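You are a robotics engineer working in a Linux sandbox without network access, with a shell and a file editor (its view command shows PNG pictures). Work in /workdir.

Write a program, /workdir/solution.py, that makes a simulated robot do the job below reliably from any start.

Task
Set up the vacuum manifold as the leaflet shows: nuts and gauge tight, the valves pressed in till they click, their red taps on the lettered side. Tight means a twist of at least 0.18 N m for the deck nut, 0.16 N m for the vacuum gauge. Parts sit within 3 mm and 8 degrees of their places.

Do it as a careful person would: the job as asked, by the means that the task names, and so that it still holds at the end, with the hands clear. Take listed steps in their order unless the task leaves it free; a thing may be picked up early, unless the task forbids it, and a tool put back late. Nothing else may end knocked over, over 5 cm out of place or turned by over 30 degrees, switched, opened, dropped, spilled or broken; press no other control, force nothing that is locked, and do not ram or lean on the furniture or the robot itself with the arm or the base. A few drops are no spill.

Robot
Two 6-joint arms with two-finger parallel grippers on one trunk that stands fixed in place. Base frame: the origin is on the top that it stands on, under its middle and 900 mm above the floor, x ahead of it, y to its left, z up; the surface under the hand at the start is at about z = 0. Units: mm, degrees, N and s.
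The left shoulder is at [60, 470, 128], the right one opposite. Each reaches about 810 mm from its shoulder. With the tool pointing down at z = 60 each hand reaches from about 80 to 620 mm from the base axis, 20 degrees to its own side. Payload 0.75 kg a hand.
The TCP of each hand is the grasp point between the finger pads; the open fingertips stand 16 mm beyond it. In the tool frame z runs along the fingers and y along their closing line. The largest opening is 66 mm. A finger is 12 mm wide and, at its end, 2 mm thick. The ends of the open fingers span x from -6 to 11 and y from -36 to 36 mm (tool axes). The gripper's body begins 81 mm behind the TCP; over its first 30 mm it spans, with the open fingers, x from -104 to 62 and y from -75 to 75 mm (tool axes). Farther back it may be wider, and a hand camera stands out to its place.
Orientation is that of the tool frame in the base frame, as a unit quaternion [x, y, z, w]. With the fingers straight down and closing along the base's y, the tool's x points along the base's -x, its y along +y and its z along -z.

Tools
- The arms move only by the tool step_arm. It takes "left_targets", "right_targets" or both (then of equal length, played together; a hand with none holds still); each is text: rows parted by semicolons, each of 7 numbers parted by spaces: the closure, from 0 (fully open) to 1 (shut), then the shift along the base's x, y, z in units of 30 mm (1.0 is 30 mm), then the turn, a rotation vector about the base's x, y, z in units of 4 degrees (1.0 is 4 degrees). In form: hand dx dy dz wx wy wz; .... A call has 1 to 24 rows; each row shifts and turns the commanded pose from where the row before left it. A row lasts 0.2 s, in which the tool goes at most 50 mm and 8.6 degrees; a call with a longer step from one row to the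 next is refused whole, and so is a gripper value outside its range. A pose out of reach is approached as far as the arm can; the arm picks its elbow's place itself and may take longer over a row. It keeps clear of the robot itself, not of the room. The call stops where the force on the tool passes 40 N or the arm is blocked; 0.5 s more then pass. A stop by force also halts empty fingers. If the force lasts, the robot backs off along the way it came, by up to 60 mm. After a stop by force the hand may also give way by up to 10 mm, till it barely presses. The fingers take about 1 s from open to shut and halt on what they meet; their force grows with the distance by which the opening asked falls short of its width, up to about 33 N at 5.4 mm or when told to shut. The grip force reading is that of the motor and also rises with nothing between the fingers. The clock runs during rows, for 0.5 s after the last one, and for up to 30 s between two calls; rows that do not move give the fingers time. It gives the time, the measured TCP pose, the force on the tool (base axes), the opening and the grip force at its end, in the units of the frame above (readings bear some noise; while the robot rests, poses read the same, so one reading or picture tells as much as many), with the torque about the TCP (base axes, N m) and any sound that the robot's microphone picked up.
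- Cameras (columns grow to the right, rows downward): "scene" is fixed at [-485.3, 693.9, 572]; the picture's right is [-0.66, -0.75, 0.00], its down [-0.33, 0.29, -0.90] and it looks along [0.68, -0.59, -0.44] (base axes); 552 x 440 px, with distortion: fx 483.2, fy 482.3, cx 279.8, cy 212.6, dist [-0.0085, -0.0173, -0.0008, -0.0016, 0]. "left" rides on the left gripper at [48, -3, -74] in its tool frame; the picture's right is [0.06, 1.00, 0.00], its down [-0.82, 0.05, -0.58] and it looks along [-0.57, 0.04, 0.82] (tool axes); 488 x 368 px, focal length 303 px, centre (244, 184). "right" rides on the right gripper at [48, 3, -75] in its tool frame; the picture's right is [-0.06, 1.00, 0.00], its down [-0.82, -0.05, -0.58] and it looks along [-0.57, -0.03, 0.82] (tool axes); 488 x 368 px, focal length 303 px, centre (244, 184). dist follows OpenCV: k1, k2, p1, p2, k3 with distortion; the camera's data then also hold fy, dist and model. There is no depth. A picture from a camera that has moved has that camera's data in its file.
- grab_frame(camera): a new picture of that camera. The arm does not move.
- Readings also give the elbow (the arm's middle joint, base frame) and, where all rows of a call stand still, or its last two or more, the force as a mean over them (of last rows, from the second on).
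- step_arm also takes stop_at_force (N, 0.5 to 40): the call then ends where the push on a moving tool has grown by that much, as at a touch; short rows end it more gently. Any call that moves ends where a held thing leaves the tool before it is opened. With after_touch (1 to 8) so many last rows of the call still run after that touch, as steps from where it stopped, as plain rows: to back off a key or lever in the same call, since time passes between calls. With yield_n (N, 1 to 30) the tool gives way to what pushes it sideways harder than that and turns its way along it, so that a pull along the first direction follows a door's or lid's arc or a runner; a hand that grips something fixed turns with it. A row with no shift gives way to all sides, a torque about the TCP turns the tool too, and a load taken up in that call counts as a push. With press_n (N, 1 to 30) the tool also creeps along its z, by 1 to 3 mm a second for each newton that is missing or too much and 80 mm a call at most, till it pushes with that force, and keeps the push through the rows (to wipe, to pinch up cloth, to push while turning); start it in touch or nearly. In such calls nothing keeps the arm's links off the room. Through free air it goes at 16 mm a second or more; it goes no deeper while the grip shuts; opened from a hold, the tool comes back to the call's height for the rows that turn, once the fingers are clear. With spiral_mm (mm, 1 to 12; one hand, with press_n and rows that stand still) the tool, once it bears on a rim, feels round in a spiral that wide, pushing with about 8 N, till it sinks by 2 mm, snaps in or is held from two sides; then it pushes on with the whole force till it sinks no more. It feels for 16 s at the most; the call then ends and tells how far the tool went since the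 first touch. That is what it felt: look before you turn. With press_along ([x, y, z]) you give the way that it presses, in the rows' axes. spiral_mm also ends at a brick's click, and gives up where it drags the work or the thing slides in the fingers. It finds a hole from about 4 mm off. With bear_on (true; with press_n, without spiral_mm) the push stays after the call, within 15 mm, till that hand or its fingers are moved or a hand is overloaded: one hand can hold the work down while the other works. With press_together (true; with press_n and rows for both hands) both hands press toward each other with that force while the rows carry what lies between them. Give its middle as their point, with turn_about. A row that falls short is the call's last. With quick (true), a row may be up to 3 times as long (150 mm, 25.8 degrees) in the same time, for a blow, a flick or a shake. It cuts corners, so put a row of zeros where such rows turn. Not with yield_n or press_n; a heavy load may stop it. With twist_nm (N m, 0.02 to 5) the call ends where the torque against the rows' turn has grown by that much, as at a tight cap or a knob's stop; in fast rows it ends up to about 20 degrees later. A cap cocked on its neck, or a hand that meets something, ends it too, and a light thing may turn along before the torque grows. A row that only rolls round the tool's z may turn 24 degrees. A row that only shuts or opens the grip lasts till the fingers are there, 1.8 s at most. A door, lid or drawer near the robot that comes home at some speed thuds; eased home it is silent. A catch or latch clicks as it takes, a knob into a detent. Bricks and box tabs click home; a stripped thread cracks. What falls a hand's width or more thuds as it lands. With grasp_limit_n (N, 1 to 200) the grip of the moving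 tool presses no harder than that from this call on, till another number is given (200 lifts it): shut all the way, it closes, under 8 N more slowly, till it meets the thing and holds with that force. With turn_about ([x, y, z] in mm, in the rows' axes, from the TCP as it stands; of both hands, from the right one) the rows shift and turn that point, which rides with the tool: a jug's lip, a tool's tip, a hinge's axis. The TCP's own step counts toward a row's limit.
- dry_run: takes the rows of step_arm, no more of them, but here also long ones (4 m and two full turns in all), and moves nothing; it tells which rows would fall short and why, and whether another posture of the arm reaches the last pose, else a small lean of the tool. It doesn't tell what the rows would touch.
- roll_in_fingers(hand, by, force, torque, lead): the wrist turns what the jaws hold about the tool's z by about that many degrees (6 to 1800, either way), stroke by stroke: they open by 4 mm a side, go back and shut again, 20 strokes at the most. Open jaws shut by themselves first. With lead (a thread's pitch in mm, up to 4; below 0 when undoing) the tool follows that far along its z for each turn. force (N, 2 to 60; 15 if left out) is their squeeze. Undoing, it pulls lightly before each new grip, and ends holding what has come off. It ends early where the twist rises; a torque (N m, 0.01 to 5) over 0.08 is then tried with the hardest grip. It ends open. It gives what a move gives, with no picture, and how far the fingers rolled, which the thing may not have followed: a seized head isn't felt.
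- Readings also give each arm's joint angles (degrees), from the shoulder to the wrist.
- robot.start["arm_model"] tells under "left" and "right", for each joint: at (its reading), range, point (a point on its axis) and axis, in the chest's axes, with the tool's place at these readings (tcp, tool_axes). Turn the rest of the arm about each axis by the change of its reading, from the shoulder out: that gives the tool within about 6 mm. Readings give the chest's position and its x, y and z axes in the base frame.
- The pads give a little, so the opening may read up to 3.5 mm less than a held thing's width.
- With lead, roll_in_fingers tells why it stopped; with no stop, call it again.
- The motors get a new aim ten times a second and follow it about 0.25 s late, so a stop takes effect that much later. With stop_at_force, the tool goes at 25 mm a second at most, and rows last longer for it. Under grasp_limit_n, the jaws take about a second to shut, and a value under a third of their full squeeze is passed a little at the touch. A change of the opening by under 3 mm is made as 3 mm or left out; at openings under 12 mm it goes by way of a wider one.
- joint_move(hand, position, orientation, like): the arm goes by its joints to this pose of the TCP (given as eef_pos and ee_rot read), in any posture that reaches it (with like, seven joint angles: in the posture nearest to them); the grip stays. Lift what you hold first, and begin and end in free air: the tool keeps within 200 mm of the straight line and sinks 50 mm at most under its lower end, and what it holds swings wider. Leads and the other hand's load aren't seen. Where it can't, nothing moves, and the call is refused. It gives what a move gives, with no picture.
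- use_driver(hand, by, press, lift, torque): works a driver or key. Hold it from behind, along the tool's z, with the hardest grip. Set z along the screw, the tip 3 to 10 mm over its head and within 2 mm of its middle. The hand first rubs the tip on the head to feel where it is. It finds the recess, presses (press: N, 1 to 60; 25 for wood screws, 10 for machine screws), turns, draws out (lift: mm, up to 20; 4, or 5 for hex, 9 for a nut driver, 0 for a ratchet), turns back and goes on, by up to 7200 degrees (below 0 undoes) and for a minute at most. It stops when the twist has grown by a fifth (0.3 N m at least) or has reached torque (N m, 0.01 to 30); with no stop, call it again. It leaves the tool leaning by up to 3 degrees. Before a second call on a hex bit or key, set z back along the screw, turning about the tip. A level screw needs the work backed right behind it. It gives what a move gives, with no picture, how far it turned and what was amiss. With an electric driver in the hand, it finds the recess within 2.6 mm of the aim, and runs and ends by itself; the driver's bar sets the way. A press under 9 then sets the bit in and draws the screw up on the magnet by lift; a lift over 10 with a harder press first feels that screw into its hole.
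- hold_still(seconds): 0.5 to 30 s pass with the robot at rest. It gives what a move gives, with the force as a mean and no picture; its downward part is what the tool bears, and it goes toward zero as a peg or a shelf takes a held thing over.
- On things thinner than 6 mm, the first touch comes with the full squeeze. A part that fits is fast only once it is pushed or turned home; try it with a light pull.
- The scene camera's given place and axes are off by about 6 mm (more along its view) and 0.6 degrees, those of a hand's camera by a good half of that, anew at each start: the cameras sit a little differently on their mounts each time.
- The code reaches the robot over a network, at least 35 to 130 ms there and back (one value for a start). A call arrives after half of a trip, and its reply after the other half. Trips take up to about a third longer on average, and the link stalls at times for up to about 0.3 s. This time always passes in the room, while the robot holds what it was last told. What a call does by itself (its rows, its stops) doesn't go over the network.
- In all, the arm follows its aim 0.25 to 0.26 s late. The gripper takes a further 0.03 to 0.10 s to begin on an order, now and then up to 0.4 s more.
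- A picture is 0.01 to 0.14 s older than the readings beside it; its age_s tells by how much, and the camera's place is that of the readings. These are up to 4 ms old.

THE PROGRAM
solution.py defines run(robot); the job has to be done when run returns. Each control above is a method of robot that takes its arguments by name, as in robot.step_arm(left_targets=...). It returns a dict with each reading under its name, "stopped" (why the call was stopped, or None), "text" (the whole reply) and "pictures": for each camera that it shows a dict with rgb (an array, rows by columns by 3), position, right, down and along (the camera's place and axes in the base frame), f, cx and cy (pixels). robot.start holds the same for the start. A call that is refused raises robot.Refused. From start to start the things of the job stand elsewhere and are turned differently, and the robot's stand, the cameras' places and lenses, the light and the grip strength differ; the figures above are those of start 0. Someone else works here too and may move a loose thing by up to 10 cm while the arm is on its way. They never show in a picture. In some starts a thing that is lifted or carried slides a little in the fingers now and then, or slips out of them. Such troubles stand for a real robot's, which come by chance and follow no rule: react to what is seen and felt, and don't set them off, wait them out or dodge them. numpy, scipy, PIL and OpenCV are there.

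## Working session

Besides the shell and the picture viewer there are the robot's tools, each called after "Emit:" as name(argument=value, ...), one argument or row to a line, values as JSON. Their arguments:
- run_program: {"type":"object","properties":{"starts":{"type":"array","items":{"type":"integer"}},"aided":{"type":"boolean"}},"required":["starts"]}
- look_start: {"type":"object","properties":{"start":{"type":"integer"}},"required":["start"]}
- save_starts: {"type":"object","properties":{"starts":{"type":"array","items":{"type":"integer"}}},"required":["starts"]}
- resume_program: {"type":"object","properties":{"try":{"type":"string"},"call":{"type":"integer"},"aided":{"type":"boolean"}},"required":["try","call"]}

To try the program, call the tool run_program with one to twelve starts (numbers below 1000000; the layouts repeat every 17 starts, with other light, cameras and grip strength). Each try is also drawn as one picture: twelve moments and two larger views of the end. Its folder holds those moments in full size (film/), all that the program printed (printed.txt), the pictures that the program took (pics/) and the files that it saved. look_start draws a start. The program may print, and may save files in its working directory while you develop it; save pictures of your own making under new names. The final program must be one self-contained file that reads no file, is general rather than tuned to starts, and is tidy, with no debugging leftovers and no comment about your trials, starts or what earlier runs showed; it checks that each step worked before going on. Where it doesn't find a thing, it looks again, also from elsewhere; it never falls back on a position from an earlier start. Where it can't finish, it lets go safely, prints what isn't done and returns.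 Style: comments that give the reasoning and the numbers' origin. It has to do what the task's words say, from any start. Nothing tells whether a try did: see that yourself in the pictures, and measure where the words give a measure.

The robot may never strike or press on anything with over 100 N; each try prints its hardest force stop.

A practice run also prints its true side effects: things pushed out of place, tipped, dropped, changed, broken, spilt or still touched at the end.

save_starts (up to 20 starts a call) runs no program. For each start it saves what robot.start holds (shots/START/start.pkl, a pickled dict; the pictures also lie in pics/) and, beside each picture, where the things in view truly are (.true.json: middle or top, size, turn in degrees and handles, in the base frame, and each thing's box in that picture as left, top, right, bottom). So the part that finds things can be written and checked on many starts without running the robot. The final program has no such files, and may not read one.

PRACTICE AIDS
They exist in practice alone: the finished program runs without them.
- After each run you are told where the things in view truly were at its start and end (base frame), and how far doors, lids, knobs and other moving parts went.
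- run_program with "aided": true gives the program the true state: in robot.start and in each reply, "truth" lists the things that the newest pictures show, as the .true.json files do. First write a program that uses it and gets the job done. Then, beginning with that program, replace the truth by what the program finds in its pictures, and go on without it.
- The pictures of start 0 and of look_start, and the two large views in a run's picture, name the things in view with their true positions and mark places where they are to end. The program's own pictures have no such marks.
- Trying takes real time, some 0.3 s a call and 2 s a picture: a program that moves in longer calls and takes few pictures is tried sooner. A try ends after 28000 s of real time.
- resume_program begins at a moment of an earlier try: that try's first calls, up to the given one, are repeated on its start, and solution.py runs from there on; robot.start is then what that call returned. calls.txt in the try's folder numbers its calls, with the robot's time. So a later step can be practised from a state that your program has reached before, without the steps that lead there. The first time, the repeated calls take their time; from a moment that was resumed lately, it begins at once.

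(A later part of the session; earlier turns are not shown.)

```bash
cd /workdir && cat src/a_geometry.py src/b_shapes.py
```

```text
"""Sets up the vacuum manifold: trough, deck, nuts, gauge, valves, columns, funnels.

The arms' readings are off by centimetres while the fits leave about a millimetre.  So the parts
are modelled by their edges, and every hand picture refines, in one Kalman filter, where the parts
are, how they sit in the fingers and what the errors of the arms and cameras are.
Units: mm, degrees (radians inside twists), N.  Poses are 4 x 4 matrices.
"""
from collections import namedtuple
from functools import partial
from itertools import product

import cv2
import numpy as np
from scipy.spatial.transform import Rotation

UP = np.array([0.0, 0.0, 1.0])
DEG = np.pi / 180


class Trouble(Exception):
    """A step that could not be done."""


# ---------------------------------------------------------------------------- geometry

def frame(rotation=None, origin=(0, 0, 0)):
    pose = np.eye(4)
    pose[:3, 3] = origin
    if rotation is not None:
        pose[:3, :3] = rotation
    return pose


def rotation_of(vector):
    return cv2.Rodrigues(np.array(vector, float))[0]


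def vector_of(rotation):
    return Rotation.from_matrix(rotation).as_rotvec()


def at(x=0.0, y=0.0, z=0.0, yaw=0.0):
    return frame(rotation_of(UP * yaw * DEG), (x, y, z))


def inv(pose):
    return frame(pose[:3, :3].T, -pose[:3, :3].T @ pose[:3, 3])


def exp(twist):
    return frame(rotation_of(twist[3:]), twist[:3])


def apply(pose, points):
    return np.asarray(points, float) @ pose[:3, :3].T + pose[:3, 3]


def gap(start, end):
    """The shift and the turn, in world axes, that lead from one pose to another."""
    return np.r_[end[:3, 3] - start[:3, 3], vector_of(end[:3, :3] @ start[:3, :3].T)]


def adjoint(pose):
    """Turns a small motion in a frame's own axes into one about the world's origin."""
    rotation = pose[:3, :3]
    out = np.zeros((6, 6))
    out[:3, :3] = out[3:, 3:] = rotation
    out[:3, 3:] = np.cross(pose[:3, 3], rotation.T).T
    return out


def yaw_of(pose):
    return np.arctan2(pose[1, 0], pose[0, 0]) / DEG


def tilt_of(pose):
    return np.arccos(np.clip(abs(pose[2, 2]), 0, 1)) / DEG


def wrap(angle, period=360):
    return (angle + period / 2) % period - period / 2


def spread(shift, turn):
    """Standard deviations of a twist, from mm and degrees (one value or one per axis)."""
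    return np.r_[np.broadcast_to(shift, 3), np.broadcast_to(turn, 3) * DEG]


def pointing(x, y, z, yaw=0.0, lean=0.0):
    """A tool pose with the fingers down; the camera looks towards yaw, and lean tips them so."""
    return at(x, y, z, yaw) @ frame(rotation_of([0, (180 - lean) * DEG, 0]))


# ---------------------------------------------------------------------------- the parts' edges

# How the colour changes across an edge: the weights of red, green and blue that are larger on
# the inner side.  ANY takes either sign; NONE marks an edge that does not show.
ANY, LIGHT, DARK, BLUE, WARM, RED, GREEN, NONE = range(8)
TINT = np.array([[1 / 3] * 3, [1 / 3] * 3, [-1 / 3] * 3, [-.6, 0, .6], [.6, 0, -.6],
                 [.6, -.6, 0], [-.4, .8, -.4], [0, 0, 0]], np.float32)


class Shape:
    """Points on a part's edges, and boxes and drums for what it hides.

    A row holds the point, the edge's direction, the normals of its two faces, the outward
    direction, the colour change as an outline and as a fold, and the edge's number.
    """

    def __init__(self):
        self.rows = np.zeros((0, 18))
        self.tubes, self.boxes, self.drums = [], [], []

    def add(self, points, along, face1, face2, outward, rim, fold):
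        vectors = [np.broadcast_to(v, points.shape) for v in (along, face1, face2, outward)]
        marks = np.tile([rim, fold, len(self.rows)], (len(points), 1))
        self.rows = np.vstack([self.rows, np.hstack([points, *vectors, marks])])

    def line(self, start, end, face1, face2, rim=ANY, fold=ANY, step=2.0):
        start, end = np.array(start, float), np.array(end, float)
        length = np.linalg.norm(end - start)
        count = max(2, round(length / step))
        points = start + (np.arange(count)[:, None] + .5) / count * (end - start)
        self.add(points, (end - start) / length, face1, face2, np.add(face1, face2), rim, fold)

    def box(self, low, high, rim=ANY, fold=ANY, solid=True, upright=True, foot=True, step=2.0):
        corners, axes = np.array([low, high], float), np.eye(3)
        for axis in range(3 if upright else 2):
            i, j = [k for k in range(3) if k != axis]
            for side_i in (0, 1):
                for side_j in (0, 1) if foot or axis == 2 else (1,):
                    ends = corners.copy()
                    ends[:, i], ends[:, j] = corners[side_i, i], corners[side_j, j]
                    self.line(*ends, axes[i] * (2 * side_i - 1), axes[j] * (2 * side_j - 1),
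                              rim, fold, step)
        if solid:
            self.boxes.append(corners)

    def hollow(self, x, half_length, half_width, z):
        """The upper edge of a rectangular recess."""
        for side in (-1, 1):
            dx, dy = side * half_length, side * half_width
            self.line((x - half_length, dy, z), (x + half_length, dy, z), UP, (0, -side, 0))
            self.line((x + dx, -half_width, z), (x + dx, half_width, z), UP, (-side, 0, 0))

    def ring(self, radius, z, rim=ANY, fold=ANY, face=1, x=0.0):
        """The upper (face 1) or lower (face -1) rim of a cylinder, or a flat circle (face 0)."""
        angle = np.linspace(0, 2 * np.pi, int(np.clip(6 * radius, 16, 90)), endpoint=False)
        out = np.c_[np.cos(angle), np.sin(angle), 0 * angle]
        faces = (UP * face, out, out + UP * face, rim, fold) if face else (UP, UP, out, rim, rim)
        self.add((x, 0, z) + radius * out, np.cross(UP, out), *faces)

    def tube(self, radius, low, high, kind=ANY, x=0.0):
        self.tubes.append((x, radius, low, high, kind))
        self.drums.append((x, radius, low, high))

    def edges(self, eye):
        """All rows, with the outlines of the cylinders as they show from this place."""
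        rows = [self.rows]
        for number, (x, radius, low, high, kind) in enumerate(self.tubes):
            toward = np.r_[eye[0] - x, eye[1], 0]
            distance = max(np.linalg.norm(toward), radius * 1.01)
            toward /= distance
            for side in (-1, 1):
                out = rotation_of(UP * side * np.arccos(radius / distance)) @ toward
                heights = np.arange(low + .6, high, 1.2)
                block = np.tile(np.r_[(x, 0, 0) + radius * out, UP, toward, -toward, out,
                                      kind, kind, -1 - number], (len(heights), 1))
                block[:, 2] = heights
                rows.append(block)
        return np.vstack(rows)

    def corners(self):
        """The corners of a box round it."""
        low, high = self.rows[:, :3].min(0) * (1, 1, 0), self.rows[:, :3].max(0)
        return np.array([low, high])

    def hides(self, points, eye):
        """Which points lie behind the solids; these are shrunk so as to spare their own edges."""
        ray = eye - points
        ray[np.abs(ray) < 1e-6] = 1e-6
        hidden = np.zeros(len(points), bool)
        for low, high in self.boxes:
            a, b = (low + .3 - points) / ray, (high - .3 - points) / ray
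            enter, leave = np.minimum(a, b).max(1), np.maximum(a, b).min(1)
            hidden |= (leave > np.maximum(enter, 0)) & (enter < 1)
        for x, radius, low, high in self.drums:
            offset = points[:, :2] - (x, 0)
            square, mixed = (ray[:, :2] ** 2).sum(1), (offset * ray[:, :2]).sum(1)
            root = mixed ** 2 - square * ((offset ** 2).sum(1) - (radius - .3) ** 2)
            half = np.sqrt(np.maximum(root, 0))
            a, b = (low + .3 - points[:, 2]) / ray[:, 2], (high - .3 - points[:, 2]) / ray[:, 2]
            enter = np.maximum((-mixed - half) / square, np.minimum(a, b))
            leave = np.minimum((-mixed + half) / square, np.maximum(a, b))
            hidden |= (root > 0) & (leave > np.maximum(enter, 0)) & (enter < 1)
        return hidden


# The parts' sizes were measured in pictures.  Each origin is under the part's middle.
# The base's x runs towards the gauge post; its lettered side, opposite the barb, faces -y.
BODY_X, BODY_TOP, STUD_TOP = -30.0, 60.0, 84.0
POST_X, POST_TOP, BRASS_TOP = 142.6, 50.0, 61.0
STUDS = (-105.0, 105.0)                       # along the deck, from its middle
PORTS = (-60.0, -20.0, 20.0, 60.0)
RACK_HOLES = (-67.5, -22.5, 22.5, 67.5)
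DECK_TOP, TROUGH_TOP, NUT_TOP, GAUGE_TOP = 12.0, 43.0, 15.0, 35.0
VALVE_TOP, COLUMN_TOP, FUNNEL_TOP = 41.0, 36.0, 58.0


def base_shape():
    shape = Shape()
    top = BODY_TOP - .4                       # what shows as the edge is the middle of a chamfer
    shape.box((-164.7, -49.5, 0), (164.7, 49.5, 9.5), upright=False, foot=False)
    shape.box((BODY_X - 119.9, -28.8, 9.5), (BODY_X + 119.9, 28.8, top), solid=False)
    shape.hollow(BODY_X, 90.2, 24.2, top)
    for low, high in (((-120, -29), (120, -24.2)), ((-120, 24.2), (120, 29)),
                      ((-120, -29), (-90.2, 29)), ((90.2, -29), (120, 29))):
        shape.boxes.append(np.array([(*low, 0), (*high, top)]) + (BODY_X, 0, 0))
    for stud in STUDS:
        shape.tube(2.9, top, STUD_TOP - .5, x=BODY_X + stud)
        shape.ring(2.9, STUD_TOP - .5, fold=NONE, x=BODY_X + stud)
        shape.ring(2.9, top, face=-1, x=BODY_X + stud)
    shape.tube(3, POST_TOP, BRASS_TOP, WARM, POST_X)
    shape.ring(3, BRASS_TOP, WARM, NONE, x=POST_X)
    shape.ring(3, POST_TOP, WARM, face=-1, x=POST_X)
    for k in range(6):
        first, face, corner, next_face = (at(yaw=60 * k + 30 * i)[:3, 0] for i in (1, 2, 3, 4))
        first, corner = 12 * first + (POST_X, 0, 0), 12 * corner + (POST_X, 0, 0)
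        shape.line(first + UP * POST_TOP, corner + UP * POST_TOP, UP, face)
        shape.line(corner + UP * 10, corner + UP * POST_TOP, face, next_face)
    shape.drums.append((POST_X, 10.4, 0, POST_TOP))
    return shape


def deck_shape():
    shape = Shape()
    top = DECK_TOP - .2
    shape.box((-120, -29, 0), (120, 29, top), BLUE)
    for port in PORTS:
        shape.ring(8.55, top, WARM, face=0, x=port)       # white is warmer than the deck's blue
        shape.ring(3.2, top, DARK, face=0, x=port)
    for stud in STUDS:
        shape.ring(3.4, top, DARK, face=0, x=stud)
    return shape


def trough_shape():
    shape = Shape()
    top = TROUGH_TOP - .2
    shape.box((-87.8, -22.1, 2), (87.8, 22.1, top), WARM, upright=False)
    shape.hollow(0, 85.4, 19.7, top)
    for side in (-1, 1):
        shape.line((5.9 * side, -19.7, top), (5.9 * side, 19.7, top), UP, (side, 0, 0))
    return shape


def rack_shape(half_width):
    shape = Shape()
    shape.box((-89.7, -half_width, 0), (89.7, half_width, 18), foot=False)
    return shape


def nut_shape():
    shape = Shape()
    shape.ring(13, NUT_TOP - .1, DARK)
    shape.ring(3.2, NUT_TOP, DARK, face=0)
    shape.ring(13, 2.2, DARK, face=-1)
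    shape.tube(13, 2.2, NUT_TOP, DARK)
    return shape


def gauge_shape():
    shape = Shape()
    shape.ring(1.5, GAUGE_TOP, DARK, face=0)
    shape.ring(19.6, GAUGE_TOP, face=0)
    shape.ring(20.85, GAUGE_TOP - .1, fold=NONE)
    shape.ring(22, 33.55, rim=NONE)
    shape.ring(22, 17.9, face=-1)
    shape.tube(22, 17.9, 33.55)
    shape.tube(7.3, 0, 17.9, WARM)
    shape.ring(7.3, 0, WARM, face=-1)
    return shape


def valve_shape():
    """The tap is on its -y side."""
    shape = Shape()
    shape.ring(6.85, VALVE_TOP, face=0)
    shape.ring(4.8, VALVE_TOP, face=0)
    shape.ring(3.1, VALVE_TOP - 1.65, DARK, face=0)
    shape.tube(6.85, 10, VALVE_TOP - 1.65)
    shape.box((-8.8, -12.65, 17.2), (8.8, -10, 19.8), RED, NONE, step=1)
    return shape


def column_shape():
    shape = Shape()
    shape.ring(7.5, COLUMN_TOP, BLUE)
    shape.ring(5.8, COLUMN_TOP, DARK, face=0)
    shape.ring(4.3, COLUMN_TOP - 1.5, DARK, face=0)
    shape.tube(6.3, 10, COLUMN_TOP - 3)
    shape.ring(6.3, 10, face=-1)
    shape.drums.append((0, 7.5, COLUMN_TOP - 3, COLUMN_TOP - 1.5))
    return shape


def funnel_shape():
    shape = Shape()
    shape.ring(11.55, FUNNEL_TOP)
    shape.ring(9.65, FUNNEL_TOP, face=0)
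    shape.ring(11.55, 53, GREEN, GREEN, face=-1)
    shape.tube(11.55, 25, 53)
    shape.drums += [(0, 11.55, 53, FUNNEL_TOP - 1.5), (0, 9, 20, 25)]
    return shape


def finger_outline(opening, side):
    """A finger's outline as its camera sees it, in the tool frame, from the base of its far edge
    round the tip to its knuckle; fitted to pictures at several openings."""
    corners = np.array([(-25.4, 6.3, -45), (-2.56, -.1, 17), (7.3, .1, 17.5), (7.3, 1, 17.5),
                        (14.8, 17.5, -20), (17.4, 23.2, -33), (17.4, 120, -33)])
    return (corners + (0, opening / 2, 0)) * (1, side, 1)
```

```bash
cd /workdir && cat src/c_vision.py src/d_world.py
```

```text
# ---------------------------------------------------------------------------- pictures

class Picture:
    """A hand camera's picture, white-balanced, with the searches for edges in it."""

    def __init__(self, data):
        rgb = data["rgb"].astype(np.float32)
        sample = rgb[::4, ::4].reshape(-1, 3)
        light = sample.mean(1)
        grey = (light >= np.median(light)) & (np.ptp(sample, axis=1) < .4 * light + 1)
        # Most of what is bright is the grey bench or white paper: scale that to a neutral 150.
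        white = np.median(sample[grey] if grey.sum() > 50 else sample, 0) + 1
        self.rgb = cv2.GaussianBlur(rgb * (150 / white).astype(np.float32), (0, 0), .6)
        self.focal = data["f"]
        self.centre = np.array([data["cx"], data["cy"]]) - .5      # in pixel indices
        self.size = np.array(rgb.shape[1::-1])
        self.fingers = np.zeros(rgb.shape[:2], np.uint8)
        self.slopes = [cv2.Sobel(self.rgb, -1, *order, scale=.25) @ TINT.T for order in ((1, 0), (0, 1))]

    def project(self, points):
        return points[..., :2] / np.maximum(points[..., 2:], 1) * self.focal + self.centre

    def mask_fingers(self, tool_in_camera, opening):
        for side in (-1, 1):
            outline = self.project(apply(tool_in_camera, finger_outline(opening, side)))
            below = outline[1] + 3 * (outline[0] - outline[1])
            polygon = np.vstack([below, outline, (outline[-1, 0], below[1])])
            cv2.fillPoly(self.fingers, [polygon.round().astype(np.int32)], 1)
        self.fingers = cv2.dilate(self.fingers, np.ones((7, 7)))

    def shows(self, pixels):
        inside = ((pixels > 3) & (pixels < self.size - 4)).all(-1)
        u, v = np.moveaxis(np.clip(pixels.round().astype(int), 0, self.size - 1), -1, 0)
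        return inside & (self.fingers[v, u] == 0)

    def normals(self, pose, points, along, outward):
        """The pixels of edge points and the edges' outward normals there."""
        pixels = self.project(apply(pose, points))
        along, outward = (self.project(apply(pose, points + .05 * v)) - pixels
                          for v in (along, outward))
        normal = along[:, ::-1] * (1, -1) / (np.linalg.norm(along, axis=1)[:, None] + 1e-9)
        return pixels, normal * np.where((normal * outward).sum(1) < 0, -1, 1)[:, None]

    def visible(self, shape, pose, screens=()):
        """A shape's edge points that show, about 2.5 px apart: points, pixels, normals, kinds.

        The poses are in the camera's frame; screens are other shapes with theirs.
        """
        eye = inv(pose)[:3, 3]
        rows = shape.edges(eye)
        sight = eye - rows[:, :3]
        sight /= np.linalg.norm(sight, axis=1)[:, None]
        facing = np.array([(rows[:, k:k + 3] * sight).sum(1) for k in (6, 9)])
        rows[:, 15] = np.where(facing.min(0) > 0, rows[:, 16], rows[:, 15])
        seen = apply(pose, rows[:, :3])
        rows = rows[(facing.max(0) > .03) & (rows[:, 15] != NONE) & (seen[:, 2] > 20)
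                    & self.shows(self.project(seen))]
        for other, other_pose in [(shape, pose), *screens]:
            if len(rows):
                back = inv(other_pose)
                rows = rows[~other.hides(apply(back @ pose, rows[:, :3]), back[:3, 3])]
        pixels, normal = self.normals(pose, rows[:, :3], rows[:, 3:6], rows[:, 12:15])
        keep = np.unique(np.c_[pixels // 2.5, rows[:, 17]], axis=0, return_index=True)[1]
        return rows[keep, :3], pixels[keep], normal[keep], rows[keep, 15].astype(int)

    def search(self, pixels, normal, kind, reach):
        """The three strongest edges of the right kind along each normal: offsets, strengths."""
        steps = np.arange(-reach - 1, reach + 1.01, .5)
        profile = 0
        for aside in (-1, 0, 1):
            line = (pixels + aside * normal[:, ::-1] * (1, -1))[:, None]
            line = (line + steps[:, None] * normal[:, None]).astype(np.float32)
            profile += cv2.remap(self.rgb, line, None, cv2.INTER_CUBIC,
                                 borderMode=cv2.BORDER_REPLICATE) / 3
        value = np.einsum("ndc,nc->nd", profile, TINT[kind])
        slope = value[:, :-2] - value[:, 2:]
        slope = np.where(kind[:, None] == ANY, np.abs(slope), slope)
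        before, here, after = slope[:, :-2], slope[:, 1:-1], slope[:, 2:]
        peak = np.where((here >= before) & (here > after) & (here > 2.5), here, 0)  # over the grain
        offset = steps[2:-2] + .25 * (before - after) / np.minimum(before - 2 * here + after, -1e-6)
        best = np.argsort(-peak, 1)[:, :3]
        strength = np.take_along_axis(peak, best, 1)
        strength[strength < .25 * strength[:, :1]] = 0
        return np.where(strength > 0, np.take_along_axis(offset, best, 1), 99), strength

    def rate(self, pixels, normal, kind):
        """The edge scores of points; the pixels may hold many tries of them, one in each row."""
        u, v = np.moveaxis(np.clip(pixels.round().astype(int), 0, self.size - 1), -1, 0)
        (du, dv), (nx, ny) = (slope[v, u, kind] for slope in self.slopes), normal.T.astype(np.float32)
        return edge_score(du * nx + dv * ny, du * ny - dv * nx, kind) * (self.fingers[v, u] == 0)

    def scan(self, camera, parts, low, high, yaws, count=4):
        """The likeliest places of a thing that stands on the bench between two corners (x, y).

        Seen from above, the plane of a level edge shifts just as the thing does.  So the picture
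        is redrawn on each such plane and the edges are slid over it, turn by turn.
        """
        cell, margin = 2.0, 90
        rows = np.vstack([np.c_[apply(pose, shape.rows[:, :3]), shape.rows[:, 12:15] @ pose[:3, :3].T,
                                shape.rows[:, 15]][shape.rows[:, [8, 11]].max(1) > .9]
                          for shape, pose in parts])
        rows = rows[rows[:, 6] != NONE]
        for shape, pose in parts:
            rows = rows[~shape.hides(apply(inv(pose), rows[:, :3]), 1e5 * UP)]
        rows = rows[::1 + len(rows) // 200]
        xs, ys = (np.arange(a - margin * cell, b + margin * cell, cell) for a, b in zip(low, high))
        grid = np.stack(np.meshgrid(xs, ys, [0.0], indexing="ij"), -1)[:, :, 0]
        nx, ny = len(xs) - 2 * margin, len(ys) - 2 * margin
        planes, maps = {}, {}

        def response(z, kind, direction):
            if z not in planes:
                pixels = self.project(apply(inv(camera), grid + UP * z))
                flat = cv2.remap(cv2.GaussianBlur(self.rgb, (0, 0), .7), pixels.astype(np.float32),
                                 None, cv2.INTER_LINEAR)
                planes[z] = ([cv2.Sobel(flat, -1, *order, scale=.25) for order in ((0, 1), (1, 0))],
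                             cv2.erode(self.shows(pixels).astype(np.uint8), np.ones((3, 3))))
            if (z, kind, direction) not in maps:
                (dx, dy), shown = planes[z]
                dx, dy = dx @ TINT[kind], dy @ TINT[kind]
                c, s = np.cos(direction * np.pi / 12), np.sin(direction * np.pi / 12)
                value = edge_score(dx * c + dy * s, dx * s - dy * c, kind).astype(np.float32)
                # A point that shows no edge counts against the place; a hidden one is neutral.
                maps[z, kind, direction] = (cv2.dilate(value, np.ones((3, 3))) - .3) * shown
            return maps[z, kind, direction]

        best, best_yaw = np.full((nx, ny), -1e9, np.float32), np.zeros((nx, ny))
        for yaw in yaws:
            turn = at(yaw=yaw)
            cells = (apply(turn, rows[:, :3])[:, :2] / cell).round().astype(int) + margin
            out = apply(turn, rows[:, 3:6])
            directions = (np.arctan2(out[:, 1], out[:, 0]) * 12 / np.pi).round().astype(int) % 24
            score = np.zeros((nx, ny), np.float32)
            for (i, j), direction, row in zip(cells, directions, rows):
                score += response(round(row[2]), int(row[6]), direction)[i:i + nx, j:j + ny]
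            score = cv2.blur(score, (3, 3))
            best_yaw[score > best] = yaw
            best = np.maximum(best, score)
        places = []
        for _ in range(count):
            i, j = np.unravel_index(best.argmax(), best.shape)
            if best[i, j] > .25 * len(rows):
                places.append(at(xs[i + margin], ys[j + margin], 0, best_yaw[i, j]))
            best[max(i - 6, 0):i + 7, max(j - 6, 0):j + 7] = -1e9
        return places


def edge_score(across, along, kind):
    """Near 1 where the colour changes clearly, straight across the edge and in the right sense."""
    across = np.where(kind == ANY, np.abs(across), np.maximum(-across, 0))
    return across ** 2 / (across ** 2 + 8 * along ** 2 + 25)


# ---------------------------------------------------------------------------- the estimate

class Node:
    """A frame that hangs on another, or on the bench.  Its small errors are six of the states."""

    def __init__(self, world, name="", shape=None, hold=None):
        self.world, self.name, self.shape, self.hold = world, name, shape, hold
        self.parent, self.local, self.known = None, np.eye(4), False
        self.slot = world.new_states(6)
        world.nodes.append(self)

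    def pose(self):
        return self.parent.pose() @ self.local if self.parent else self.local

    def jacobian(self):
        """How the states move this frame in the world."""
        matrix = self.parent.jacobian() if self.parent else np.zeros((6, len(self.world.cov)))
        matrix[:, self.slot] += adjoint(self.pose())
        return matrix

    def nudge(self, change):
        self.local = self.local @ exp(change[self.slot])

    def root(self):
        """The lowest part of the stack that this one belongs to."""
        return self.parent.root() if self.parent and self.parent.shape else self

    def stack(self):
        return [part for part in self.world.parts() if part.root() is self]

    def put(self, parent, local, sigma):
        """Start afresh from this pose."""
        self.parent, self.local, self.known = parent, local, True
        self.world.cov[self.slot] = self.world.cov[:, self.slot] = 0
        self.loosen(sigma)
        return self

    def loosen(self, sigma, about=np.eye(4)):
        """Allow for a motion of this size in the axes of a frame, which is given in this one."""
        motion = adjoint(about) * sigma
        self.world.cov[self.slot, self.slot] += motion @ motion.T

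    def hand_to(self, parent, sigma):
        """Hang on another frame from now on, without moving."""
        pose, motion = self.pose(), self.jacobian()
        if parent:
            motion -= parent.jacobian()
        change = np.eye(len(self.world.cov))
        change[self.slot] = adjoint(inv(pose)) @ motion
        self.world.cov = change @ self.world.cov @ change.T
        self.parent, self.local = parent, inv(parent.pose()) @ pose if parent else pose
        self.loosen(sigma)


class World:
    """The poses of all frames with their joint covariance: an iterated Kalman filter."""

    # However many points a part shows, its model is only so exact.
    MODEL_ERROR = spread(.15, .1)

    def __init__(self):
        self.nodes, self.cov = [], np.zeros((0, 0))

    def new_states(self, count):
        self.cov = np.pad(self.cov, (0, count))
        return slice(len(self.cov) - count, len(self.cov))

    def save(self):
        return self.cov.copy(), [dict(vars(node)) for node in self.nodes]

    def restore(self, saved):
        self.cov = saved[0].copy()
        for node, values in zip(self.nodes, saved[1]):
            vars(node).update(values)

    def parts(self):
        return [node for node in self.nodes if node.shape and node.known]

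    def sightings(self, picture, camera, parts):
        """For each of these parts that should show: points, pixels, normals, kinds."""
        back = inv(camera.pose())
        poses = {part: back @ part.pose() for part in self.parts()}
        found = {}
        for part in parts:
            screens = [(other.shape, pose) for other, pose in poses.items() if other is not part]
            sighting = picture.visible(part.shape, poses[part], screens)
            if len(sighting[0]) >= 6:
                found[part] = sighting
        return found

    @staticmethod
    def gradients(picture, pose, points, normal):
        """How far the pixels go along their normals when the part moves in its own axes."""
        seen = apply(pose, points)
        slope = np.c_[normal, -(normal * seen[:, :2]).sum(1) / seen[:, 2]]
        slope = slope * picture.focal / seen[:, 2:] @ pose[:3, :3]
        return np.c_[slope, np.cross(points, slope)]

    @staticmethod
    def relative(part, camera):
        """How the states move a part against the camera, in the part's axes."""
        return adjoint(inv(part.pose())) @ (part.jacobian() - camera.jacobian())

    def nudge(self, change):
        for node in self.nodes:
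            node.nudge(change)

    def fit(self, picture, camera, sight, reaches, guess=0):
        """Move the states so that the edges which sight() lists lie on those of the picture.

        It begins at a guess of that move, and searches the edges within each reach (px) in turn.
        """
        size = len(self.cov)
        total, gain = np.zeros(size) + guess, self.cov
        self.nudge(total)
        for reach in reaches:
            matches = {}
            for part, (points, pixels, normal, kind) in sight().items():
                offset, strength = picture.search(pixels, normal, kind, reach)
                matches[part] = (points, normal, offset + (pixels * normal).sum(1)[:, None],
                                 np.minimum(strength / 10, 1), self.relative(part, camera))
            # The width of the robust weights shrinks from the search's reach to an edge's noise.
            for width in np.geomspace(reach, max(.6, reach / 6), 4):
                back = inv(camera.pose())
                information, pull = np.zeros((size, size)), np.zeros(size)
                for part, (points, normal, target, trust, motion) in matches.items():
                    pose = back @ part.pose()
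                    miss = target - (picture.project(apply(pose, points)) * normal).sum(1)[:, None]
                    weight = trust / (1 + (miss / width) ** 2) ** 2
                    pick = np.arange(len(points)), weight.argmax(1)
                    rows = self.gradients(picture, pose, points, normal)
                    weighted = rows.T * weight[pick] / (1.5 * width) ** 2
                    capped = np.linalg.solve(np.eye(6) + weighted @ rows * self.MODEL_ERROR ** 2,
                                             weighted)
                    information += motion.T @ (capped @ rows) @ motion
                    pull += motion.T @ (capped @ miss[pick])
                gain = np.linalg.solve(np.eye(size) + self.cov @ information, self.cov)
                change = gain @ (pull + information @ total) - total
                total += change
                self.nudge(change)
        self.cov = (gain + gain.T) / 2

    def guesses(self, picture, camera, sightings, count):
        """Moves of the states that lay a stack on the picture's edges, the best first.

        The three ways in which its place in the picture is least certain are tried on a grid.
        """
        body = next(iter(sightings))
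        pose, motion = inv(camera.pose()) @ body.pose(), self.relative(body, camera)
        points = np.vstack([apply(inv(body.pose()) @ part.pose(), seen[0]) for part, seen in sightings.items()])
        pixels, normal, kind = (np.concatenate([seen[k] for seen in sightings.values()]) for k in (1, 2, 3))
        every = slice(None, None, 1 + len(points) // 120)
        points, pixels, normal, kind = points[every], pixels[every], normal[every], kind[every]
        own = np.linalg.cholesky(motion @ self.cov @ motion.T + np.diag(spread(.01, .01) ** 2))
        flow = np.stack([self.gradients(picture, pose, points, np.tile(axis, (len(points), 1)))
                         for axis in np.eye(2)], 1).reshape(-1, 6) @ own
        _, sizes, ways = np.linalg.svd(flow / len(points) ** .5, full_matrices=False)
        spans = np.minimum(3 * sizes[:3], 60)
        step = max(1.5, (np.prod(2 * spans + 2) / 15000) ** (1 / 3))
        grid = np.stack(np.meshgrid(*(np.arange(-(span // step), span // step + 1) * step for span in spans)), -1)
        grid = grid.reshape(-1, 3)
        grid = grid[np.square(grid / sizes[:3]).sum(1) < 10]
        tries = grid / sizes[:3] @ ways[:3]
        score = picture.rate(pixels + (tries @ flow.T).reshape(len(tries), -1, 2), normal, kind).sum(1)
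        score *= np.exp(-.03 * np.square(tries).sum(1))
        for _ in range(count):
            best = score.argmax()
            if score[best] > 0:
                yield self.cov @ motion.T @ np.linalg.solve(own.T, tries[best])
            score[np.linalg.norm(grid - grid[best], axis=1) < 5] = 0

    def doubt(self, picture, camera, sightings):
        """How uncertain it is, in px, where these edges lie."""
        variance = []
        for part, (points, _, normal, _) in sightings.items():
            pose = inv(camera.pose()) @ part.pose()
            rows = self.gradients(picture, pose, points, normal) @ self.relative(part, camera)
            variance.extend(((rows @ self.cov) * rows).sum(1))
        return np.sqrt(np.percentile(variance, 85))

    def match(self, picture, camera, stack, enough=.5):
        """Fit a stack of parts, after sliding it to where it matches best.

        Returns the parts' agreement; if that is poor, nothing is learnt and None is returned.
        """
        sight = partial(self.sightings, picture, camera, stack)
        seen = sight()
        if not seen:
            return None
        saved, best = self.save(), (enough, None, self.save())
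        # A wide search copes with a wrong turn or distance, a narrow one with edges close together.
        searches = [(12, 7, 4, 3, 2)] * int(self.doubt(picture, camera, seen) > 15) + [(4, 3, 2), (2, 2, 2)]
        for guess, reaches in product(list(self.guesses(picture, camera, seen, 2)), searches):
            self.restore(saved)
            self.fit(picture, camera, sight, reaches, guess)
            counts = self.agreement(picture, camera, stack)
            shown, met = sum(counts.values(), np.array([1e-9, 0]))
            if met / shown > best[0]:
                best = (met / shown, counts, self.save())
            if best[0] > .72:
                break
        self.restore(best[2])
        return best[1]

    def agreement(self, picture, camera, parts):
        """For each part: how many of its points should show, and how many lie on an edge."""
        counts = {}
        for part, (_, pixels, normal, kind) in self.sightings(picture, camera, parts).items():
            offset = picture.search(pixels, normal, kind, 3)[0]
            offset = np.take_along_axis(offset, np.abs(offset).argmin(1)[:, None], 1)
            met = (np.abs(offset[:, 0]) < .9) & (picture.rate(pixels + offset * normal, normal, kind) > .2)
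            counts[part] = np.array([len(pixels), met.sum()])
        return counts

    def update(self, picture, camera, wanted=None, ignored=None):
        """Learn from a picture, stack by stack; returns the agreement of the parts that fit."""
        stacks, counts = {}, {}
        parts = [part for part in self.parts() if part is not ignored]
        for part, seen in self.sightings(picture, camera, parts).items():
            stacks.setdefault(part.root(), {})[part] = seen
        sizes = {root: sum(len(seen[0]) for seen in stack.values()) for root, stack in stacks.items()}
        for root in sorted(stacks, key=sizes.get, reverse=True):
            doubt = self.doubt(picture, camera, stacks[root])
            seen = apply(inv(camera.pose()) @ root.pose(), root.shape.rows[:, :3])
            share = picture.shows(picture.project(seen)).mean()
            # A glimpse of a thing can fit in a wrong place, so it only counts where well foreseen.
            if sizes[root] >= 30 and (root is wanted or doubt < (20 if share > .6 else 8)):
                counts.update(self.match(picture, camera, list(stacks[root])) or {})
        return counts
```

```bash
cd /workdir && cat src/e_arm.py
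```

```text
# ---------------------------------------------------------------------------- the arms

JOINTS = [0, 1, 3, 4, 5, 6]                   # the third of the seven readings is a dummy
FULL_OPENING = 66.0
# Friction holds each joint back by this much (degrees) in the way that it last moved; measured
# from the readings of moves to and fro.
FRICTION_LAG = np.array([.14, .97, .52, .16, .28, .2])
# The arm is straight at an elbow reading of 11.  The command lies some 6 mm beyond the sagging
# arm, so moves keep 8 mm of stretch in hand and plans 20 mm.
ELBOW_MOVING, ELBOW_PLANNED = 30.0, 41.0

# What the hands keep off, as boxes in their frames, with room for the ways in which the robot may
# stand: the trunk, which leans back, the arms' feet, the leaflet, the shelf, and things under it.
FIXTURES = [(np.eye(4), np.array(corners, float)) for corners in (
    ((-45, -45, 0), (45, 45, 100)), ((-200, -25, 0), (5, 25, 250)), ((-200, -25, 0), (-30, 25, 700)),
    ((-50, 360, 0), (170, 580, 10)), ((5, 415, 0), (115, 525, 200)),
    ((-50, -580, 0), (170, -360, 10)), ((5, -525, 0), (115, -415, 200)),
    ((470, -900, 300), (900, 900, 360)), ((550, -900, 0), (900, 900, 300)),
    ((475, -380, 0), (900, -230, 70)))]
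FIXTURES.append((at(388, 90, 0, -6) @ frame(rotation_of([0, 20 * DEG, 0])), np.array([(0, -235, 0), (200, 240, 320)])))


def hand_points(opening):
    """Points on the fingers, the gripper's body, its camera and the wrist, in the tool frame."""
    fingers = np.vstack([finger_outline(opening, side)[:6] for side in (-1, 1)])
    body = [*product((-50, 0, 50), (-75, 0, 75), [-81]), *product((-104, 62), (-30, 30), (-81, -130))]
    wrist = list(product((-30, 30), (-30, 30), (-180, -230)))
    return np.vstack([fingers, (fingers[:-1] + fingers[1:]) / 2, body, (62, 0, -65), wrist])


def distance(points, boxes):
    """How far the nearest point is from these boxes; below zero inside one."""
    nearest = np.inf
    for pose, (low, high) in boxes:
        local = apply(inv(pose), points)
        out = np.maximum(low - local, local - high)
        inside = np.minimum(out[:, :2].max(1), 0) * (out[:, 2] < 0)
        nearest = min(nearest, (np.linalg.norm(np.maximum(out, 0), axis=1) + inside).min())
    return nearest


class Linkage(Node):
    """An arm's joints.  Its states are each joint's offset and its give under gravity."""

    def __init__(self, world, model, chest):
        super().__init__(world)
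        self.give_slot = world.new_states(6)
        self.offset, self.give = np.zeros(6), np.zeros(6)
        self.axes = np.array(model["axis"])[JOINTS]
        self.axes /= np.linalg.norm(self.axes, axis=1)[:, None]
        self.shoulder = np.array(model["point"][1]) + UP * chest[2]
        self.points = np.array(model["point"])[JOINTS] - model["point"][1]
        self.zero = self.angles = np.array(model["at"])[JOINTS]
        self.limits = np.array(model["range"])[JOINTS]
        self.tool = frame(Rotation.from_matrix(np.array(model["tool_axes"]).T).as_matrix(),
                          np.subtract(model["tcp"], model["point"][1]))
        # The task tells of errors of 2 to 6 degrees at the hand, which change with the load.
        self.parent = Node(world).put(None, frame(None, self.shoulder), spread((7, 7, 4), .4))
        self.loosen(np.full(6, 2.0))
        world.cov[self.give_slot, self.give_slot] = np.eye(6) * .5 ** 2

    def chain(self, angles):
        """From the shoulder: the tool's pose, the joints' axes and points on them."""
        pose, axes, points = np.eye(4), [], []
        for axis, point, turn in zip(self.axes, self.points, (angles - self.zero) * DEG):
            axes.append(pose[:3, :3] @ axis)
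            points.append(apply(pose, point))
            rotation = rotation_of(axis * turn)
            pose = pose @ frame(rotation, point - rotation @ point)
        return pose @ self.tool, np.array(axes), np.array(points)

    def load(self, angles):
        """Gravity's torque on each joint in N m, from rough masses of the links and the hand."""
        tool, axes, points = self.chain(angles)
        masses = ((.8, (points[1] + points[2]) / 2, 2), (.7, (points[2] + points[4]) / 2, 3),
                  (.4, points[4], 4), (.9, apply(tool, (0, 0, -110)), 6))
        torque = np.zeros(6)
        for mass, centre, joints in masses:
            lever = centre - points[:joints]
            torque[:joints] += mass * (axes[:joints, 1] * lever[:, 0] - axes[:joints, 0] * lever[:, 1])
        return torque * 9.81e-3

    def bent(self, angles):
        return angles + self.offset + self.give * self.load(angles)

    def read_pose(self, angles):
        """The tool's pose as the robot reads it at these angles."""
        return frame(None, self.shoulder) @ self.chain(angles)[0]

    def pose(self, angles=None):
        return self.parent.pose() @ self.chain(self.bent(self.angles if angles is None else angles))[0]

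    def jacobian(self):
        _, axes, points = self.chain(self.bent(self.angles))
        turns = adjoint(self.parent.pose()) @ np.c_[np.cross(points, axes), axes].T * DEG
        matrix = self.parent.jacobian()
        matrix[:, self.slot], matrix[:, self.give_slot] = turns, turns * self.load(self.angles)
        return matrix

    def nudge(self, change):
        self.offset, self.give = self.offset + change[self.slot], self.give + change[self.give_slot]

    def rates(self, angles):
        """The tool's shift and turn for a degree of each joint."""
        tool, axes, points = self.chain(angles)
        return np.c_[np.cross(axes, tool[:3, 3] - points), axes].T * DEG

    def solve(self, target, angles, pose_at):
        """The angles near these at which pose_at gives the target; None if there are none."""
        for _ in range(40):
            miss = gap(pose_at(angles), target)
            if np.abs(miss / spread(.01, .005)).max() < 1:
                return angles
            step = np.linalg.lstsq(self.rates(angles), miss, rcond=None)[0]
            angles = angles + step / max(1, np.abs(step).max() / 20)
        return None


class Arm:
    """Moves a hand to true poses, and keeps the estimate in step with its readings."""

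    def __init__(self, robot, world, side):
        self.robot, self.world, self.side = robot, world, side
        self.links = Linkage(world, robot.start["arm_model"][side], robot.start["chest position"])
        self.tool = Node(world).put(self.links, np.eye(4), self.UNMODELLED)
        self.closure, self.held, self.heard = 0.0, None, ""
        self.note(robot.start)
        self.last_view = self.top = self.links.angles
        self.commanded = self.links.read_pose(self.links.angles)[:3, :3]
        data = robot.start["pictures"][side]
        self.mount = inv(self.links.read_pose(self.links.angles)) @ self.camera_pose(data)
        self.camera = Node(world).put(self.tool, self.mount, spread((2, 2, 4), .35))
        self.fit_fingers(Picture(data))

    # What the joints' model leaves unexplained; it changes over about 100 mm of travel.
    UNMODELLED = spread(.7, .2)

    @staticmethod
    def camera_pose(data):
        axes = np.array([data["right"], data["down"], data["along"]]).T
        return frame(Rotation.from_matrix(axes).as_matrix(), data["position"])

    def note(self, reply):
        """Take in a reply's readings; the TCP's is finer than the angles', so it refines them."""
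        angles = np.array(reply[self.side + "_joint angles"])[JOINTS]
        rates = self.links.rates(angles)[:3]
        miss = reply[self.side + "_eef_pos"] - self.links.read_pose(angles)[:3, 3]
        self.links.angles = angles + rates.T @ np.linalg.solve(rates @ rates.T + np.eye(3), miss)
        self.opening = reply[self.side + "_gripper_width"]
        self.reply = reply
        self.heard += reply["text"].partition("heard:")[2].partition("\n")[0]

    def fit_fingers(self, picture):
        """The fingers are fixed to the tool, so their outline tells where the camera sits."""
        points, along, outward = [], [], []
        for side in (-1, 1):
            outline = finger_outline(self.opening, side)
            for k, count, out in ((0, 30, -side), (1, 12, -side), (3, 30, side)):
                points.extend(np.linspace(outline[k], outline[k + 1], count + 2)[1:-1])
                along += [outline[k + 1] - outline[k]] * count
                outward += [(0, out, 0)] * count
        points, along, outward = np.array(points), np.array(along), np.array(outward)

        def sight():
            pixels, normal = picture.normals(inv(self.camera.local), points, along / 50, outward)
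            ok = picture.shows(pixels)
            return {self.tool: (points[ok], pixels[ok], normal[ok], np.full(ok.sum(), DARK))}

        self.world.fit(picture, self.camera, sight, (30, 20, 12, 6, 3, 2))

    def pose(self):
        return self.tool.pose()

    def outline(self):
        """Points on the hand and on what it holds, in the tool frame."""
        load = self.held.stack() if self.held else []
        return np.vstack([hand_points(self.opening)] + [apply(inv(self.pose()) @ part.pose(), part.shape.rows[::4, :3])
                                                        for part in load])

    def photo(self):
        """A new picture.  The unmodelled error fades with the way gone since the last one."""
        data = self.robot.grab_frame(camera=self.side)["pictures"][self.side]
        way = gap(self.links.read_pose(self.last_view), self.links.read_pose(self.links.angles))
        kept = .97 * np.exp(-np.square(way / spread(100, 25)).sum())
        self.last_view = self.links.angles
        self.tool.local = exp(kept * gap(np.eye(4), self.tool.local))
        self.world.cov[self.tool.slot] *= kept
        self.world.cov[:, self.tool.slot] *= kept
        self.tool.loosen(self.UNMODELLED * np.sqrt(1 - kept ** 2))
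        picture = Picture(data)
        picture.mask_fingers(inv(self.camera.local), self.opening)
        return picture

    def angles_for(self, target, near=None):
        """The readings at which the tool is truly at the target, or None out of reach."""
        links = self.links
        angles = links.solve(target @ inv(self.tool.local), links.angles if near is None else near,
                             links.pose)
        if angles is None or angles[2] < ELBOW_MOVING or (angles < links.limits[:, 0] + 2).any() \
                or (angles > links.limits[:, 1] - 2).any():
            return None
        return angles

    def send(self, steps, **options):
        """Play these shifts and turns as rows; False if a wanted stop ended them."""
        for first in range(0, len(steps), 24):
            rows = steps[first:first + 24]
            text = ";".join(" ".join(f"{v:.5f}" for v in (self.closure, *row / spread(30, 4)))
                            for row in rows)
            self.note(self.robot.step_arm(**{self.side + "_targets": text}, **options))
            for row in rows:
                self.commanded = rotation_of(row[3:]) @ self.commanded
            stopped, short = self.reply["stopped"], "out of reach" in self.reply["text"]
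            if stopped or short:
                self.commanded = self.links.read_pose(self.links.angles)[:3, :3]
            if self.held and self.opening < .6 * self.held.hold.width:
                raise Trouble(f"the {self.held.name} slipped out of the fingers")
            if short or stopped and not options:
                raise Trouble(f"the {self.side} arm did not get there: {stopped or 'out of reach'}")
            if stopped:
                return False
        return True

    def play(self, commands, **options):
        """Lead the command through these joint angles."""
        steps, last = [], self.links.read_pose(self.links.angles)
        for command in commands:
            pose = self.links.read_pose(command)
            step, last = gap(last, pose), pose
            parts = int(max(np.linalg.norm(step[:3]) / 48, np.linalg.norm(step[3:]) / DEG / 8.4)) + 1
            steps += [step / parts] * parts
        return self.send(steps, **options)

    def follow(self, path, **options):
        """Go through these joint angles, each command leading its joint by the friction's lag.

        The lead is taken back at the end, or else the joints would creep on.
        """
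        angles, commands, run, lag = self.links.angles, [], np.zeros(6), np.zeros(6)
        for ahead in path:
            turn = ahead - angles
            run = np.where(run * turn >= 0, run + turn, turn)
            lag = np.where(np.abs(run) > .04, FRICTION_LAG * np.sign(run), lag)
            commands.append(ahead + lag)
            angles = ahead
        return self.play(commands + [commands[-1], angles], **options)

    def line(self, targets, step):
        """Joint angles along straight lines through true poses, at most step mm apart."""
        pose, path = self.pose(), [self.links.angles]
        for target in targets:
            way = gap(pose, target)
            rows = max(np.linalg.norm(way[:3]) / step, np.linalg.norm(way[3:]) / DEG / 7)
            for share in np.linspace(0, 1, int(rows + .99) + 1)[1:]:
                between = frame(rotation_of(way[3:] * share) @ pose[:3, :3], pose[:3, 3] + way[:3] * share)
                path.append(self.angles_for(between, path[-1]))
                if path[-1] is None:
                    raise Trouble(f"the {self.side} arm cannot reach {between[:3, 3].round()}")
            pose = target
        return path[1:] or path

    def move(self, *targets, step=35.0, **options):
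        return self.follow(self.line(targets, step), **options)

    def glide(self, target, step=2.5, **options):
        """Go on towards a pose with no lead, as the joints are sliding that way already."""
        return self.play(self.line([target], step), **options)

    def approach(self, target, point=(0, 0, 15), aside=4.0):
        """Come down onto a pose with a point of the tool on its mark to about 0.7 mm.

        Small moves to and fro vanish in the friction.  So the way is a slant on which the waist
        slides too, in stages that each make up for most of the miss; the rest of it is noise.
        Returns False if something holds the hand up.
        """
        side = np.cross(UP, target[:3, 3] - self.links.shoulder)
        slant = 20 * UP + aside * side / np.linalg.norm(side)
        mark = frame(None, slant) @ target @ at(*point)
        self.move(mark @ inv(at(*point)))
        self.top = self.links.angles
        for share in (.6, .33, .13, 0):
            pose = self.pose() @ at(*point)
            miss = gap(pose, mark) * np.repeat([.75, .5], 3)
            ahead = frame(None, share * slant) @ target @ at(*point)
            aim = frame(rotation_of(miss[3:]) @ pose[:3, :3], pose[:3, 3] + miss[:3] + gap(mark, ahead)[:3])
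            self.glide(aim @ inv(at(*point)))
            mark = ahead
            if gap(mark, self.pose() @ at(*point))[2] > 7:
                return False
        return True

    def relax(self):
        """Take back the lag that the joints built up in an approach, so that they stay put."""
        turn = self.links.angles - self.top
        self.play([self.links.angles - np.clip(turn, -FRICTION_LAG, FRICTION_LAG)])

    def press(self, force):
        """Push straight down, and ease off again, or the soft arm would lunge when let go.

        Under a load from below the hand swings outwards; a lead of one in eight cancels the side force.
        """
        inward = (self.links.shoulder - self.pose()[:3, 3]) * (1, 1, 0)
        turn = self.links.read_pose(self.links.angles)[:3, :3] @ self.pose()[:3, :3].T
        way = turn @ (.125 * inward / np.linalg.norm(inward) - UP)
        for push, rows in ((force, 10), (1, 6)):
            self.send([np.zeros(6)] * rows, press_n=push, press_along=way.tolist())

    def roll(self, angle, step=23.0, **options):
        """Turn the last joint alone, clockwise from above.

        That takes the commanded axis of the tool; the measured one sags by a degree or two.
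        """
        rows = int(abs(angle) / step) + 1
        return self.send([np.r_[0, 0, 0, self.commanded[:, 2] * angle * DEG / rows]] * rows, **options)

    def rolled(self):
        """How far the last joint stands clockwise from the middle of its range."""
        return self.links.angles[5] * np.sign(self.links.axes[5] @ self.links.tool[:3, 2])

    def posture_for(self, target):
        """The readings for a pose with the elbow up and the wrist unflipped, or None."""
        x, y, _ = apply(target, (0, 0, -200)) - self.links.shoulder     # the wrist is 200 mm back
        waist = self.links.axes[0, 2] * np.arctan2(y, x) / DEG
        angles = self.angles_for(target, np.array([waist, 0, 70, 0, 90, 0]))
        return angles if angles is not None and angles[2] > ELBOW_PLANNED else None

    def raised(self, pose, height):
        """A pose lifted to this height, and drawn towards the shoulder for reach and room."""
        inward = (self.links.shoulder - pose[:3, 3]) * (1, 1, 0)
        best, most, points = None, -np.inf, self.outline()
        for share in np.arange(0, .3, .03):
            lifted = frame(None, UP * max(height - pose[2, 3], 0) + share * inward) @ pose
            room = min(distance(apply(lifted, points), FIXTURES), 15)
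            if room > most and self.posture_for(lifted) is not None:
                best, most = lifted, room
        if best is None:
            raise Trouble(f"the {self.side} arm cannot reach {pose[:3, 3].round()}")
        return best

    def travel(self, target, height):
        """Rise to this height, swing over the target by the joints, and sink onto it."""
        start, end = self.raised(self.pose(), height), self.raised(target, height)
        first, last = self.posture_for(start), self.posture_for(end)
        way = [start]
        for share in np.linspace(0, 1, 2 + int(np.abs(last - first).max() / 20))[1:-1]:
            between = self.links.pose(first + share * (last - first)) @ self.tool.local
            way.append(self.raised(between, min(start[2, 3], end[2, 3])))
        self.move(*way, end, target)

    def set_opening(self, opening, **options):
        self.closure = float(np.clip(1 - opening / FULL_OPENING, 0, 1))
        self.play([self.links.angles], **options)
```

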